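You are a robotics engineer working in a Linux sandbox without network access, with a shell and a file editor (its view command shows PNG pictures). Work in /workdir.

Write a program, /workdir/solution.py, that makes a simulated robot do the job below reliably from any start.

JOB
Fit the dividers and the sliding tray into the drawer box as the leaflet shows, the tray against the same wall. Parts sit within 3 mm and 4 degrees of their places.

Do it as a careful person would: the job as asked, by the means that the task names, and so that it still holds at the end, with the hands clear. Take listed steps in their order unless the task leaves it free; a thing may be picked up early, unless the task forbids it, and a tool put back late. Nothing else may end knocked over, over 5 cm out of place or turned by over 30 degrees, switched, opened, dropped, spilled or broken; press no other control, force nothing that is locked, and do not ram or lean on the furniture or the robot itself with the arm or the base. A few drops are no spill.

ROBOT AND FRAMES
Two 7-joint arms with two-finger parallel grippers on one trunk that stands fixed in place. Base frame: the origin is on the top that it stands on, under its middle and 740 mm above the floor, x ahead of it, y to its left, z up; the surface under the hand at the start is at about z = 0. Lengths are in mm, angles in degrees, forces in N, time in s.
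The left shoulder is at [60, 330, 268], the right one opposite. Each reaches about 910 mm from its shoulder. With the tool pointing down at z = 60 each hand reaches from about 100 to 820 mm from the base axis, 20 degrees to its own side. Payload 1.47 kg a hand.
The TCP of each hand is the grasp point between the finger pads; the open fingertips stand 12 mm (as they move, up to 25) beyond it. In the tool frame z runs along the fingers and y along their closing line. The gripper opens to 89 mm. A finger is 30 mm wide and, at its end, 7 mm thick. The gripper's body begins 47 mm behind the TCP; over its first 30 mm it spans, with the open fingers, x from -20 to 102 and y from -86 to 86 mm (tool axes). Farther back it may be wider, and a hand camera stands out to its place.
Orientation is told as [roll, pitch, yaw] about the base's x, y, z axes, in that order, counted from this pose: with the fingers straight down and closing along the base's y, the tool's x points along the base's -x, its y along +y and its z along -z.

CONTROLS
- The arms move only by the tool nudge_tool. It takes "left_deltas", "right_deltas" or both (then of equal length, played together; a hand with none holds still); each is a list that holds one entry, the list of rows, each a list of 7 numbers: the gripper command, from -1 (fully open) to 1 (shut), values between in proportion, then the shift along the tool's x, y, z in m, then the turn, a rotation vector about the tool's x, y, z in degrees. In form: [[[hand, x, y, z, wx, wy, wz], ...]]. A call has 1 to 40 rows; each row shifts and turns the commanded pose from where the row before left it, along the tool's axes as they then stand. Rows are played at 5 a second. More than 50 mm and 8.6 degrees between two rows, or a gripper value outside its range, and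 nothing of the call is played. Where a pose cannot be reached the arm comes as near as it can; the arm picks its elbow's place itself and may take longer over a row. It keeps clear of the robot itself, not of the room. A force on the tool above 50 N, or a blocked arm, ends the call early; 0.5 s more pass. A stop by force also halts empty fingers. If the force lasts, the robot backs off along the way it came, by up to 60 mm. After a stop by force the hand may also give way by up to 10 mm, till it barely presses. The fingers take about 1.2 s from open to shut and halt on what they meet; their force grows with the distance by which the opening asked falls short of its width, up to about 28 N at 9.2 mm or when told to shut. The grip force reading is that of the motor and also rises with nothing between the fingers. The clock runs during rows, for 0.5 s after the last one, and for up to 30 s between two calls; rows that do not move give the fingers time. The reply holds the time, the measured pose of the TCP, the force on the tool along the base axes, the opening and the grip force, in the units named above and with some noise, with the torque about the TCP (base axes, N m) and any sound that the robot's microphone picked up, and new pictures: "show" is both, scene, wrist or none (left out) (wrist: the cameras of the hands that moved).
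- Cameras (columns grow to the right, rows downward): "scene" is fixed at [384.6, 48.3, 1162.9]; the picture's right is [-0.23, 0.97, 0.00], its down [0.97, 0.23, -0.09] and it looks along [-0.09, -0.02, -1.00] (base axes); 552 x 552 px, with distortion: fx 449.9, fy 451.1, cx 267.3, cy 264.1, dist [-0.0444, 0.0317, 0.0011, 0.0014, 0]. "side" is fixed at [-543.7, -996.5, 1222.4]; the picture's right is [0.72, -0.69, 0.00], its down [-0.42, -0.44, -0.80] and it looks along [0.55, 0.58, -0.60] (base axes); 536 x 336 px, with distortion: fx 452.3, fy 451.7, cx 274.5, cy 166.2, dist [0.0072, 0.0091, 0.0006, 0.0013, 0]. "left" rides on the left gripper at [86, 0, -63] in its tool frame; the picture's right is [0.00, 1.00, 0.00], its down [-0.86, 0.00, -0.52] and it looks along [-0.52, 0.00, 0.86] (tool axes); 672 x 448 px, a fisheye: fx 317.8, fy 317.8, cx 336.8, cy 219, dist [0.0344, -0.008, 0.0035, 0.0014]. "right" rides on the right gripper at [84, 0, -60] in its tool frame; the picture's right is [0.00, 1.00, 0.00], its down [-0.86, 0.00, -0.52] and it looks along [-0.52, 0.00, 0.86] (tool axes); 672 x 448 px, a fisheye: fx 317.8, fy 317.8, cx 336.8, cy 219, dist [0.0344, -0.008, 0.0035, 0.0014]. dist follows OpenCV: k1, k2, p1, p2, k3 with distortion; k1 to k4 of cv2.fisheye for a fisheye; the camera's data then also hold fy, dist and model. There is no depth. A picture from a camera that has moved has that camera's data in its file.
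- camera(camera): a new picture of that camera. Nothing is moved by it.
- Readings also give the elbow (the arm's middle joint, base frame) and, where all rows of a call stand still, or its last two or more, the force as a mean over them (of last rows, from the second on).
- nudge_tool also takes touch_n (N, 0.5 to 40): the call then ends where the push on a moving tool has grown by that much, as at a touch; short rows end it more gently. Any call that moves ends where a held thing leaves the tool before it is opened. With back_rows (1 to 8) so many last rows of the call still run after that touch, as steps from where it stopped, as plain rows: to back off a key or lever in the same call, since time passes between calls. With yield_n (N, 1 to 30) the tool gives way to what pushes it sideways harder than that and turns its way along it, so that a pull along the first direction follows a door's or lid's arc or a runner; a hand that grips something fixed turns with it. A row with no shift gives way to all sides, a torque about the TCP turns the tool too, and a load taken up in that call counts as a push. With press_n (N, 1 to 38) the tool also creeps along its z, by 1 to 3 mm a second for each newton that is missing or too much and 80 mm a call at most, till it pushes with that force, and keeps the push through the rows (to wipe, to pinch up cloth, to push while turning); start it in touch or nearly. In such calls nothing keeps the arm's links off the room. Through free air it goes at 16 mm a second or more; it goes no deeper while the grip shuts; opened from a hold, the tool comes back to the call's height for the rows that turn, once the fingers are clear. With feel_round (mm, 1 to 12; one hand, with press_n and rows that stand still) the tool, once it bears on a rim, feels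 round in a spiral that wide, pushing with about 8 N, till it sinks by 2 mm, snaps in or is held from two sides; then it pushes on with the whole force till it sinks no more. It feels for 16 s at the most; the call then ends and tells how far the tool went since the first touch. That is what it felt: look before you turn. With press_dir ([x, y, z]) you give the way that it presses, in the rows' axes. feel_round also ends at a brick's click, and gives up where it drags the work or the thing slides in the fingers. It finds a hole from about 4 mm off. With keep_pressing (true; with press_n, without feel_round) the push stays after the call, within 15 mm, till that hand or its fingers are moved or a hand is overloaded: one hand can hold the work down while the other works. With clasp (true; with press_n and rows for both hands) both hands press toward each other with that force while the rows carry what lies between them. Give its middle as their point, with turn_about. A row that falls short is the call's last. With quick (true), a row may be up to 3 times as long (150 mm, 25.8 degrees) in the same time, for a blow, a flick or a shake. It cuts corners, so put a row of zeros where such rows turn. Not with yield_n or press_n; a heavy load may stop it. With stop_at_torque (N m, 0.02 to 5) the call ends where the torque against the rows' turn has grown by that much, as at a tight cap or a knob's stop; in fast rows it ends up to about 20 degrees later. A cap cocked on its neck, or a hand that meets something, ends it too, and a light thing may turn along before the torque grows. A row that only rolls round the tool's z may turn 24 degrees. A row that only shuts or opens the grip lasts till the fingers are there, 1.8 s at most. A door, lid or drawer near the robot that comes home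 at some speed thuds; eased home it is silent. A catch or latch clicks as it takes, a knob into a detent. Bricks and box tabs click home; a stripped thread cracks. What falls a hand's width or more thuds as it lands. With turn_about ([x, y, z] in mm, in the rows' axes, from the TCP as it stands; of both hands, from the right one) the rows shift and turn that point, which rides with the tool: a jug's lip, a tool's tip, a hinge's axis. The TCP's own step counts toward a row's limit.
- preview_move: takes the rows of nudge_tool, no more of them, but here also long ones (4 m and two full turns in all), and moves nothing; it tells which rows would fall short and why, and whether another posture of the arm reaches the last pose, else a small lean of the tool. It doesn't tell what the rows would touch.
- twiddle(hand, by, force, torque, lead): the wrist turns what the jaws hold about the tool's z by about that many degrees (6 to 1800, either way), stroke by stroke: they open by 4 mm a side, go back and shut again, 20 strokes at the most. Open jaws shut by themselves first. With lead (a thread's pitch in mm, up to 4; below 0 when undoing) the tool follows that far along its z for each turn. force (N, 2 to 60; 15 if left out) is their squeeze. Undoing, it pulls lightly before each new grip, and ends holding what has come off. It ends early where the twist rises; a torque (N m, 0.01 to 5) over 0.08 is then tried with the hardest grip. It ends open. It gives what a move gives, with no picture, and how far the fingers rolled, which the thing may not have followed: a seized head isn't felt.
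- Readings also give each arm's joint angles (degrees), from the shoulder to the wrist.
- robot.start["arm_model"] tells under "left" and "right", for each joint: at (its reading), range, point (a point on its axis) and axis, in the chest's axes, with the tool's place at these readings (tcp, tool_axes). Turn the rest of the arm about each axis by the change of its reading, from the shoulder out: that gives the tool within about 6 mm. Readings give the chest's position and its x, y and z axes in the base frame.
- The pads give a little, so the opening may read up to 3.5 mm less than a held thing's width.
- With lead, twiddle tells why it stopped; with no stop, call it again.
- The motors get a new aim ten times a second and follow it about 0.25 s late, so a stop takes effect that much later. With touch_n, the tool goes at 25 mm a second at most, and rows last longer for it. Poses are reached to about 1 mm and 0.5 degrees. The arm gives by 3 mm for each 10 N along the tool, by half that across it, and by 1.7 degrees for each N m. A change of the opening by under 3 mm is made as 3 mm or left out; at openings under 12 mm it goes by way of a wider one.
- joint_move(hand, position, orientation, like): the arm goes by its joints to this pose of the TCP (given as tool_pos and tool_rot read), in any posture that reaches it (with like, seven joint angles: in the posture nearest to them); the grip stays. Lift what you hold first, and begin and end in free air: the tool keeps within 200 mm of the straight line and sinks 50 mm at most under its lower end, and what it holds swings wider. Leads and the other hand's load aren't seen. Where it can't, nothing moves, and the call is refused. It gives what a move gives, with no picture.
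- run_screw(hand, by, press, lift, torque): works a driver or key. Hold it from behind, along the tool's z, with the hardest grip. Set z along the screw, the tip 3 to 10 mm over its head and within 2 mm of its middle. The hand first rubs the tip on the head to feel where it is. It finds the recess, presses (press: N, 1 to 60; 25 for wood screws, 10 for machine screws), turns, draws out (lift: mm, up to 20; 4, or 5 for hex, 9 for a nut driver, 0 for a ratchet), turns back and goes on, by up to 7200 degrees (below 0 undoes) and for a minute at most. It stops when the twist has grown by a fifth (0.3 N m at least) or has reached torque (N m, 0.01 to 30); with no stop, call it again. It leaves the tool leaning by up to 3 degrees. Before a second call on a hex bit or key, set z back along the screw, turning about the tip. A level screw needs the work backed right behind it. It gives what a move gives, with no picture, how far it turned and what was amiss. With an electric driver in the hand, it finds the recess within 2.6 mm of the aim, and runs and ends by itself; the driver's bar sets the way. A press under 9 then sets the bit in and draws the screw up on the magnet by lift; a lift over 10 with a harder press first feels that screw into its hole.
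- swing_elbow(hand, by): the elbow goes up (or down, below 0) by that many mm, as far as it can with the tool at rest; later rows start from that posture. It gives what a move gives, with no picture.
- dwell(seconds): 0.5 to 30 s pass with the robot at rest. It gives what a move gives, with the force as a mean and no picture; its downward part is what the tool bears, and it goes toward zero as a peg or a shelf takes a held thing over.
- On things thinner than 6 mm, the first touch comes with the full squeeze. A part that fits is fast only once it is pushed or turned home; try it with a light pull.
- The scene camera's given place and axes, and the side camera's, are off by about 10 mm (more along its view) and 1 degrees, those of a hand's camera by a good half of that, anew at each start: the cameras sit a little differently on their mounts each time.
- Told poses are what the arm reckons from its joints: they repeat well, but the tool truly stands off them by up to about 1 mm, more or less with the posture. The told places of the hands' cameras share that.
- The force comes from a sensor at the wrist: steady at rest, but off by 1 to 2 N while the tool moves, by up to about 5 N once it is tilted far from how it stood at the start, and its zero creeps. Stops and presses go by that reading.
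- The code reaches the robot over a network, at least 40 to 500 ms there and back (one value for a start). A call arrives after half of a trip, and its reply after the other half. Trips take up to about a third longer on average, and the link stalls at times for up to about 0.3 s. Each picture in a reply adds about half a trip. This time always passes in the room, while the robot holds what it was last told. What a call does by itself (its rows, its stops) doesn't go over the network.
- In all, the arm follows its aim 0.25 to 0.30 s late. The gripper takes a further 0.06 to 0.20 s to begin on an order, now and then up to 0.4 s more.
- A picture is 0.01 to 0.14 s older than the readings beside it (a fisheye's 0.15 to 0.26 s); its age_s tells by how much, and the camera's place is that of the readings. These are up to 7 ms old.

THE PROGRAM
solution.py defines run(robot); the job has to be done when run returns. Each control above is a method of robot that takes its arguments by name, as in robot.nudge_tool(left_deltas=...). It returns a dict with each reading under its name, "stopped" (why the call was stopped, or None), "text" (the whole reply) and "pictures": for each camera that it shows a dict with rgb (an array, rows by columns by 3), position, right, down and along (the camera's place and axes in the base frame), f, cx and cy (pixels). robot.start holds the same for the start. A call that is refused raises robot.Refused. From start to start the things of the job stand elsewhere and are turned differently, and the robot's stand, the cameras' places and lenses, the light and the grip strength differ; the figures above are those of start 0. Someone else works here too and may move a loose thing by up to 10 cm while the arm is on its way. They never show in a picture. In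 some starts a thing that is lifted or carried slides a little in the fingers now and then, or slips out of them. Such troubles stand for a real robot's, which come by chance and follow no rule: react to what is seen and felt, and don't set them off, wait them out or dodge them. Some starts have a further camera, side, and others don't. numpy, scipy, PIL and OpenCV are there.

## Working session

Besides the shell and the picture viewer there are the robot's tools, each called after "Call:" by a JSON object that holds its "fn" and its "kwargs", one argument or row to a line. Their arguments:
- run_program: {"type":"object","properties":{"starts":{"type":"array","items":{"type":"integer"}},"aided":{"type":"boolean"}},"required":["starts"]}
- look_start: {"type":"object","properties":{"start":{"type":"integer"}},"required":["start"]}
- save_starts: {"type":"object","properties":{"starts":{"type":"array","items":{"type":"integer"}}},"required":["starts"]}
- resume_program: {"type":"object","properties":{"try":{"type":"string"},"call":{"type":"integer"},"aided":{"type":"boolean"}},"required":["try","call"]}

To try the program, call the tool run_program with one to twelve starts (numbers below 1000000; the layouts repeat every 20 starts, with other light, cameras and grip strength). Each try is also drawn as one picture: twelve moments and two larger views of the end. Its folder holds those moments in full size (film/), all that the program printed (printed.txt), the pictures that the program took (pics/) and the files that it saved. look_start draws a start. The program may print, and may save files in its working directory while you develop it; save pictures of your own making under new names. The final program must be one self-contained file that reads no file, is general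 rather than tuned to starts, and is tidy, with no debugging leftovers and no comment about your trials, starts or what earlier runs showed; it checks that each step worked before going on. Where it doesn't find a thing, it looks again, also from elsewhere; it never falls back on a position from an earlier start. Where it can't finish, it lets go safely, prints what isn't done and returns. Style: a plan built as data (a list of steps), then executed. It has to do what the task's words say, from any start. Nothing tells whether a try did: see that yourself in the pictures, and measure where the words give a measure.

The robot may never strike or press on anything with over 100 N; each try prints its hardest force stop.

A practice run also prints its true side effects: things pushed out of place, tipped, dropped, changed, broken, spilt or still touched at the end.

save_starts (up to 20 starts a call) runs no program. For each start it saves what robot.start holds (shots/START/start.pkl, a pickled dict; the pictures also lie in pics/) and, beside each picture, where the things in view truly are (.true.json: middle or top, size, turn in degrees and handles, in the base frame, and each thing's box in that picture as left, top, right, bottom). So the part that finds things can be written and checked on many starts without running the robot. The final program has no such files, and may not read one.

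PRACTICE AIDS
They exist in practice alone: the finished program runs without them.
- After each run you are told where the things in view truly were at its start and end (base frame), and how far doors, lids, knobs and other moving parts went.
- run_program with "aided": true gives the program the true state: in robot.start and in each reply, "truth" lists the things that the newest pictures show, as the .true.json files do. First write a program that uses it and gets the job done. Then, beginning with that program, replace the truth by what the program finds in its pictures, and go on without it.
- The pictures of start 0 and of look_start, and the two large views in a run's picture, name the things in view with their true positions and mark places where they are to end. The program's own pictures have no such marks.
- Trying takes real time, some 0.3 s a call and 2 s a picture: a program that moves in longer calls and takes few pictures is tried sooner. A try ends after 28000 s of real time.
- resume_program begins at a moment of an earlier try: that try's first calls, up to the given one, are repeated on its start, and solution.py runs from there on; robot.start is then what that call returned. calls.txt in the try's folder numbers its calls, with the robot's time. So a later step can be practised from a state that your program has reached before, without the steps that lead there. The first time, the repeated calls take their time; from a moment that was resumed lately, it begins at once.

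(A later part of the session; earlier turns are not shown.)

```bash
cd /workdir; ls; cat lib.py; cat base.py; cat proto_aided.py
```

```text
base.py
fit0.py
lib.py
mont.py
pics
proto_aided.py
runs
shots
solution.py
start0
t1.py
tmp
import numpy as np, cv2, json, pickle, glob
def project(cam, P):
    P=np.asarray(P,float)
    d=P-np.asarray(cam['position'])
    x=d@np.asarray(cam['right']); y=d@np.asarray(cam['down']); z=d@np.asarray(cam['along'])
    k=cam['dist']
    if cam['model']=='fisheye':
        r=np.hypot(x,y); th=np.arctan2(r,z); t2=th*th
        td=th*(1+t2*(k[0]+t2*(k[1]+t2*(k[2]+t2*k[3]))))
        s=td/np.maximum(r,1e-9); u=x*s; v=y*s
    else:
        a=x/z;b=y/z;r2=a*a+b*b
        g=1+r2*(k[0]+r2*(k[1]+r2*k[4]))
        u=a*g+2*k[2]*a*b+k[3]*(r2+2*a*a); v=b*g+k[2]*(r2+2*b*b)+2*k[3]*a*b
    return np.stack([cam['f']*u+cam['cx'],cam['fy']*v+cam['cy']],-1)
def warp(cam,o,eu,ev,nu,nv):
    U,V=np.meshgrid(np.arange(nu),np.arange(nv))
    P=np.asarray(o)+U[...,None]*np.asarray(eu)+V[...,None]*np.asarray(ev)
    uv=project(cam,P).astype(np.float32)
    return cv2.remap(cam['rgb'],uv[...,0],uv[...,1],cv2.INTER_CUBIC)
def load(png):
    c=json.load(open(png[:-4]+'.json'))
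    for k in ['position','right','down','along','dist']: c[k]=np.array(c[k],float)
    c['rgb']=cv2.imread(png)[...,::-1].copy()
    return c
def save(fn,rgb): cv2.imwrite(fn,rgb[...,::-1] if rgb.ndim==3 else rgb)
def truth(s):
    th={}
    for f in glob.glob(f'shots/{s}/pics/*.true.json'):
        for t in json.load(open(f))['things']:
            th[(t['name'],tuple(t['centre']))]=t
    return list(th.values())
def topview(cam,z,x0,x1,y0,y1,res,grid=0):
    # rows: x increasing downward ; cols: y increasing to the right (as the hand camera sees at yaw 0)
    im=warp(cam,[x0,y0,z],[0,res,0],[res,0,0],int((y1-y0)/res),int((x1-x0)/res))
    if grid:
        for x in np.arange(np.ceil(x0/grid)*grid,x1,grid):
            v=int((x-x0)/res); cv2.line(im,(0,v),(8,v),(255,0,0),1); cv2.putText(im,'%d'%x,(10,v+4),0,0.4,(255,0,0),1)
        for y in np.arange(np.ceil(y0/grid)*grid,y1,grid):
            u=int((y-y0)/res); cv2.line(im,(u,0),(u,8),(255,0,0),1); cv2.putText(im,'%d'%y,(u-10,20),0,0.4,(255,0,0),1)
    return im
import numpy as np
from scipy.spatial.transform import Rotation as Rot
R0=np.diag([-1.,1.,-1.])
def rot(r=0,p=0,y=0): return Rot.from_euler('xyz',[r,p,y],degrees=True).as_matrix()@R0
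def rv(R): return Rot.from_matrix(R).as_rotvec(degrees=True)
def ex(v): return Rot.from_rotvec(v,degrees=True).as_matrix()
def gcmd(mm): return float(np.clip(1-2*mm/88.8,-1,1))
class Arm:
    def __init__(s,robot,hand):
        s.robot=robot; s.hand=hand; s.grip=-1; s.read(robot.start); s.cp=s.p.copy(); s.cR=s.R.copy()
    def read(s,r):
        s.r=r; h=s.hand
        s.p=np.array(r[h+'_tool_pos'],float); s.R=rot(*r[h+'_tool_rot']); s.f=np.array(r[h+'_force']); s.gap=r[h+'_finger_gap']; s.tq=np.array(r[h+'_torque'])
    def rows(s,way,step=40,turn=8,hold=0):
        p,R=s.cp,s.cR; out=[]
        for q,Q in way:
            q=np.array(q,float)
            v=rv(R.T@Q)
            n=int(max(1,np.ceil(np.linalg.norm(q-p)/step),np.ceil(np.linalg.norm(v)/turn)))
            d=(q-p)/n; dR=ex(v/n)
            for i in range(n):
                out.append([float(s.grip)]+list(map(float,R.T@d/1000))+list(map(float,v/n)))
                R=R@dR
            p=q
        out+=[[float(s.grip),0,0,0,0,0,0]]*hold
        return out
    def go(s,p=None,R=None,step=40,turn=8,hold=2,show='none',tag='',**kw):
        R=s.cR if R is None else R; p=s.cp if p is None else np.array(p,float)
        rows=s.rows([(p,R)],step,turn,hold)
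        while rows:
            r=s.robot.nudge_tool(**{s.hand+'_deltas':[rows[:40]]},show=show if len(rows)<=40 else 'none',**kw); rows=rows[40:]
            s.read(r)
            if r['stopped']: break
        s.cp,s.cR=p,R
        print(tag,s.hand[0],'to',np.round(p,1),'err',np.round(s.p-p,1),np.round(rv(s.R@R.T),2),'f',s.f,'tq',s.tq,'gap',s.gap,'t',r['clock'],r['stopped'] or '', [l for l in r['text'].split('\n') if 'sound' in l or 'hear' in l] or '')
        if r['stopped']: s.cp,s.cR=s.p.copy(),s.R.copy()
        return r
    def settle(s,p,R,tol=.4,atol=.15,n=5):
        p=np.array(p,float)
        for i in range(n):
            e=p-s.p; a=rv(R@s.R.T)
            if np.abs(e[:2]).max()<tol and abs(a[2])<atol and np.abs(a[:2]).max()<.3: break
            s.go(s.cp+.6*e,ex(.6*a)@s.cR,tag='  settle')
        print('  settled',np.round(s.p-p,1),np.round(rv(s.R@R.T),2))
    def hand_to(s,mm,hold=3,show='none'):
        s.grip=gcmd(mm); return s.go(hold=hold,show=show,tag='grip')
def show_truth(r,near):
    for t in r.get('truth',[]):
        if np.linalg.norm(np.array(t['centre'])-near)<60 and 'board' not in t['name'] and 'box' not in t['name']: print('    TRUE',t['name'],t['centre'],t['yaw'],t['tilt'],t['foot_top_z'])
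import numpy as np
from scipy.spatial.transform import Rotation as Rot
R0=np.diag([-1.,1.,-1.])
def rot(r=0,p=0,y=0): return Rot.from_euler('xyz',[r,p,y],degrees=True).as_matrix()@R0
def rv(R): return Rot.from_matrix(R).as_rotvec(degrees=True)
def ex(v): return Rot.from_rotvec(v,degrees=True).as_matrix()
def gcmd(mm): return float(np.clip(1-2*mm/88.8,-1,1))
class Arm:
    def __init__(s,robot,hand):
        s.robot=robot; s.hand=hand; s.grip=-1; s.read(robot.start); s.cp=s.p.copy(); s.cR=s.R.copy()
    def read(s,r):
        s.r=r; h=s.hand
        s.p=np.array(r[h+'_tool_pos'],float); s.R=rot(*r[h+'_tool_rot']); s.f=np.array(r[h+'_force']); s.gap=r[h+'_finger_gap']; s.tq=np.array(r[h+'_torque'])
    def rows(s,way,step=40,turn=8,hold=0):
        p,R=s.cp,s.cR; out=[]
        for q,Q in way:
            q=np.array(q,float)
            v=rv(R.T@Q)
            n=int(max(1,np.ceil(np.linalg.norm(q-p)/step),np.ceil(np.linalg.norm(v)/turn)))
            d=(q-p)/n; dR=ex(v/n)
            for i in range(n):
                out.append([float(s.grip)]+list(map(float,R.T@d/1000))+list(map(float,v/n)))
                R=R@dR
            p=q
        out+=[[float(s.grip),0,0,0,0,0,0]]*hold
        return out
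    def go(s,p=None,R=None,step=40,turn=8,hold=2,show='none',tag='',**kw):
        R=s.cR if R is None else R; p=s.cp if p is None else np.array(p,float)
        rows=s.rows([(p,R)],step,turn,hold)
        while rows:
            r=s.robot.nudge_tool(**{s.hand+'_deltas':[rows[:40]]},show=show if len(rows)<=40 else 'none',**kw); rows=rows[40:]
            s.read(r)
            if r['stopped']: break
        s.cp,s.cR=p,R
        print(tag,s.hand[0],'to',np.round(p,1),'err',np.round(s.p-p,1),np.round(rv(s.R@R.T),2),'f',s.f,'tq',s.tq,'gap',s.gap,'t',r['clock'],r['stopped'] or '', [l for l in r['text'].split('\n') if 'sound' in l or 'hear' in l] or '')
        if r['stopped']: s.cp,s.cR=s.p.copy(),s.R.copy()
        return r
    def settle(s,p,R,tol=.4,atol=.15,n=5):
        p=np.array(p,float)
        for i in range(n):
            e=p-s.p; a=rv(R@s.R.T)
            if np.abs(e[:2]).max()<tol and abs(a[2])<atol and np.abs(a[:2]).max()<.3: break
            s.go(s.cp+.6*e,ex(.6*a)@s.cR,tag='  settle')
        print('  settled',np.round(s.p-p,1),np.round(rv(s.R@R.T),2))
    def hand_to(s,mm,hold=3,show='none'):
        s.grip=gcmd(mm); return s.go(hold=hold,show=show,tag='grip')
def show_truth(r,near):
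    for t in r.get('truth',[]):
        if np.linalg.norm(np.array(t['centre'])-near)<60 and 'board' not in t['name'] and 'box' not in t['name']: print('    TRUE',t['name'],t['centre'],t['yaw'],t['tilt'],t['foot_top_z'])
def near(r,name,p):
    T=[t for t in r['truth'] if t['name']==name]
    return min(T,key=lambda t:np.linalg.norm(np.array(t['centre'])-p)) if T else None
def rel(A,name,tag):
    t=near(A.r,name,A.p)
    if t: print('  REL',tag,name,np.round(A.R.T@(np.array(t['centre'])-A.p),1),t['yaw'],t['tilt'],t['foot_top_z'],'gap',A.gap,A.r[A.hand+'_grasp_force'])
    else: print('  REL',tag,name,'not seen',A.gap)
def run(robot):
    L=Arm(robot,'left'); R=Arm(robot,'right')
    T=robot.start['truth']
    get=lambda n:[np.array(t['centre']) for t in T if t['name']==n]
    box=get('drawer box')[0]+[9.5,0,0]; box[2]=0
    for A,s in ((L,1),(R,-1)):
        j=A.r[A.hand+'_joint angles'][6]
        d=s*(1 if j<0 else -1)
        A.go(None,rot(0,0,90*d),turn=22,hold=0); A.go([400,s*250,330],rot(0,0,180),show='wrist')
    R.go([330,-420,300])
    def calib(A,s):
        A.go(box+[45,0,215],rot(0,0,180),show='wrist',tag='cal')
        A.go(box+[45,0,150],rot(0,0,180),show='wrist',tag='cal')
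        A.go(box+[0,-65*s,150],rot(0,0,180-90*s),show='wrist',tag='cal')
        A.go(box+[0,-65*s,215],rot(0,0,180-90*s),show='wrist',tag='cal')
    calib(L,1)
    def divider(A,name,src,dst,yaw,g,top,half,rim,floor):
        z=top+25-g
        A.grip=gcmd(20 if g>12 else 14)
        A.go([src[0]+half-80,src[1],190],rot(0,0,180),hold=0)
        A.go([src[0]+half-80,src[1],top+60],show='wrist',tag='look')
        t=near(A.r,name,np.array([src[0],src[1],30])); print('  SRC',t)
        src=np.array(t['centre'])
        if t['tilt']>5: return
        Rg=rot(0,0,180+(t['yaw']+90)%180-90)
        A.go([src[0],src[1],top+32],Rg)
        r=A.go(A.cp+[0,0,z-top-32],step=5,touch_n=4)
        A.grip=1; A.go(hold=3)
        dz=A.p[2]-12; off=src[0]-A.p[0]
        A.go(A.cp+[0,0,25],step=8,hold=0)
        A.go([src[0],src[1],125+dz],show='wrist',tag='lift'); rel(A,name,'lift')
        Rt=rot(0,0,yaw); d=np.array([dst[0],dst[1],0])-Rt[:,0]*off
        A.go(d+[0,0,125+dz],Rt,hold=0)
        A.go(d+[0,0,rim+6+dz],Rt,show='wrist',tag='hover'); rel(A,name,'hover')
        if A.gap<3:
            A.hand_to(14); A.go([A.cp[0],A.cp[1],190],show='both'); return
        A.settle(d+[0,0,rim+6+dz],Rt,n=2,tol=.5,atol=.25)
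        r=A.go([A.cp[0],A.cp[1],dz+floor-5],step=4,touch_n=8,tag='down')
        print('  BOTTOM',A.p[2]-dz-floor)
        A.hand_to(14,2)
        A.go([A.cp[0],A.cp[1],190],show='wrist',tag='after'); print('  END',near(A.r,name,d+[0,0,50]))
    for src,dx in zip(sorted(get('long divider'),key=lambda c:c[1]),(-40,40)):
        divider(L,'long divider',src,box+[dx,0,0],90,20,57,144,108,20)
    cs=sorted(get('cross divider'),key=lambda c:-c[1])
    for src,dy,g in zip(cs,(-28,28,-84,84),(20,20,20,8)):
        divider(L,'cross divider',src,box+[0,dy,0],180,g,57,124,108,20)
    L.go([330,450,300])
    R.grip=-1
    calib(R,-1)
    c=get('sliding tray')[0]
    R.go([c[0]+40,c[1]-20,215],rot(0,0,180),show='wrist',tag='traylook')
    R.grip=gcmd(26)
    for k in range(3):
        t=near(R.r,'sliding tray',c); print('  SRC',t)
        yaw=(t['yaw']+180)%180-90; c=np.array(t['centre']); Rg=rot(0,0,180+yaw)
        g=c+ex([0,0,yaw])@[0,-48,0]
        R.go([g[0],g[1],85],Rg,show='wrist',tag='traynear')
        if np.linalg.norm(near(R.r,'sliding tray',c)['centre']-c)<2: break
    R.go(R.cp+[0,0,48+25-24-85],step=5,touch_n=4)
    R.grip=1; R.go(hold=3,show='wrist',tag='traygrip'); dz=R.p[2]-12; rel(R,'sliding tray','grip')
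    R.go(R.cp+[0,0,25],step=8,hold=0)
    R.go([R.cp[0],R.cp[1],125+dz],show='wrist',tag='lift'); rel(R,'sliding tray','lift')
    R.go(box+[0,88-48-6,125+dz],rot(0,0,180),show='wrist',tag='hover'); rel(R,'sliding tray','hover')
    R.go(R.cp+[0,0,-65],step=5,touch_n=5)
    print('  BOTTOM',R.p[2]-dz-65)
    R.go(R.cp+[0,0,1.0],hold=0)
    R.go(R.cp+[0,10,0],step=1,touch_n=3)
    R.go(R.cp+[0,0,-3],step=1,touch_n=3)
    R.hand_to(20)
    R.go([R.cp[0],R.cp[1],190],show='wrist',tag='after')
    t=near(R.r,'sliding tray',box); print('  END',t)
    tc=np.array(t['centre'])
    for src,dx in zip(sorted(get('tray divider'),key=lambda c:c[1]),(0,58.5,-58.5)):
        divider(R,'tray divider',src,tc+[dx,0,0],270,16,42,46.5,101,70)
    R.go(box+[45,0,215],rot(0,0,180),show='wrist',tag='final')
    R.go([330,-420,300],rot(0,0,180),show='scene')
```

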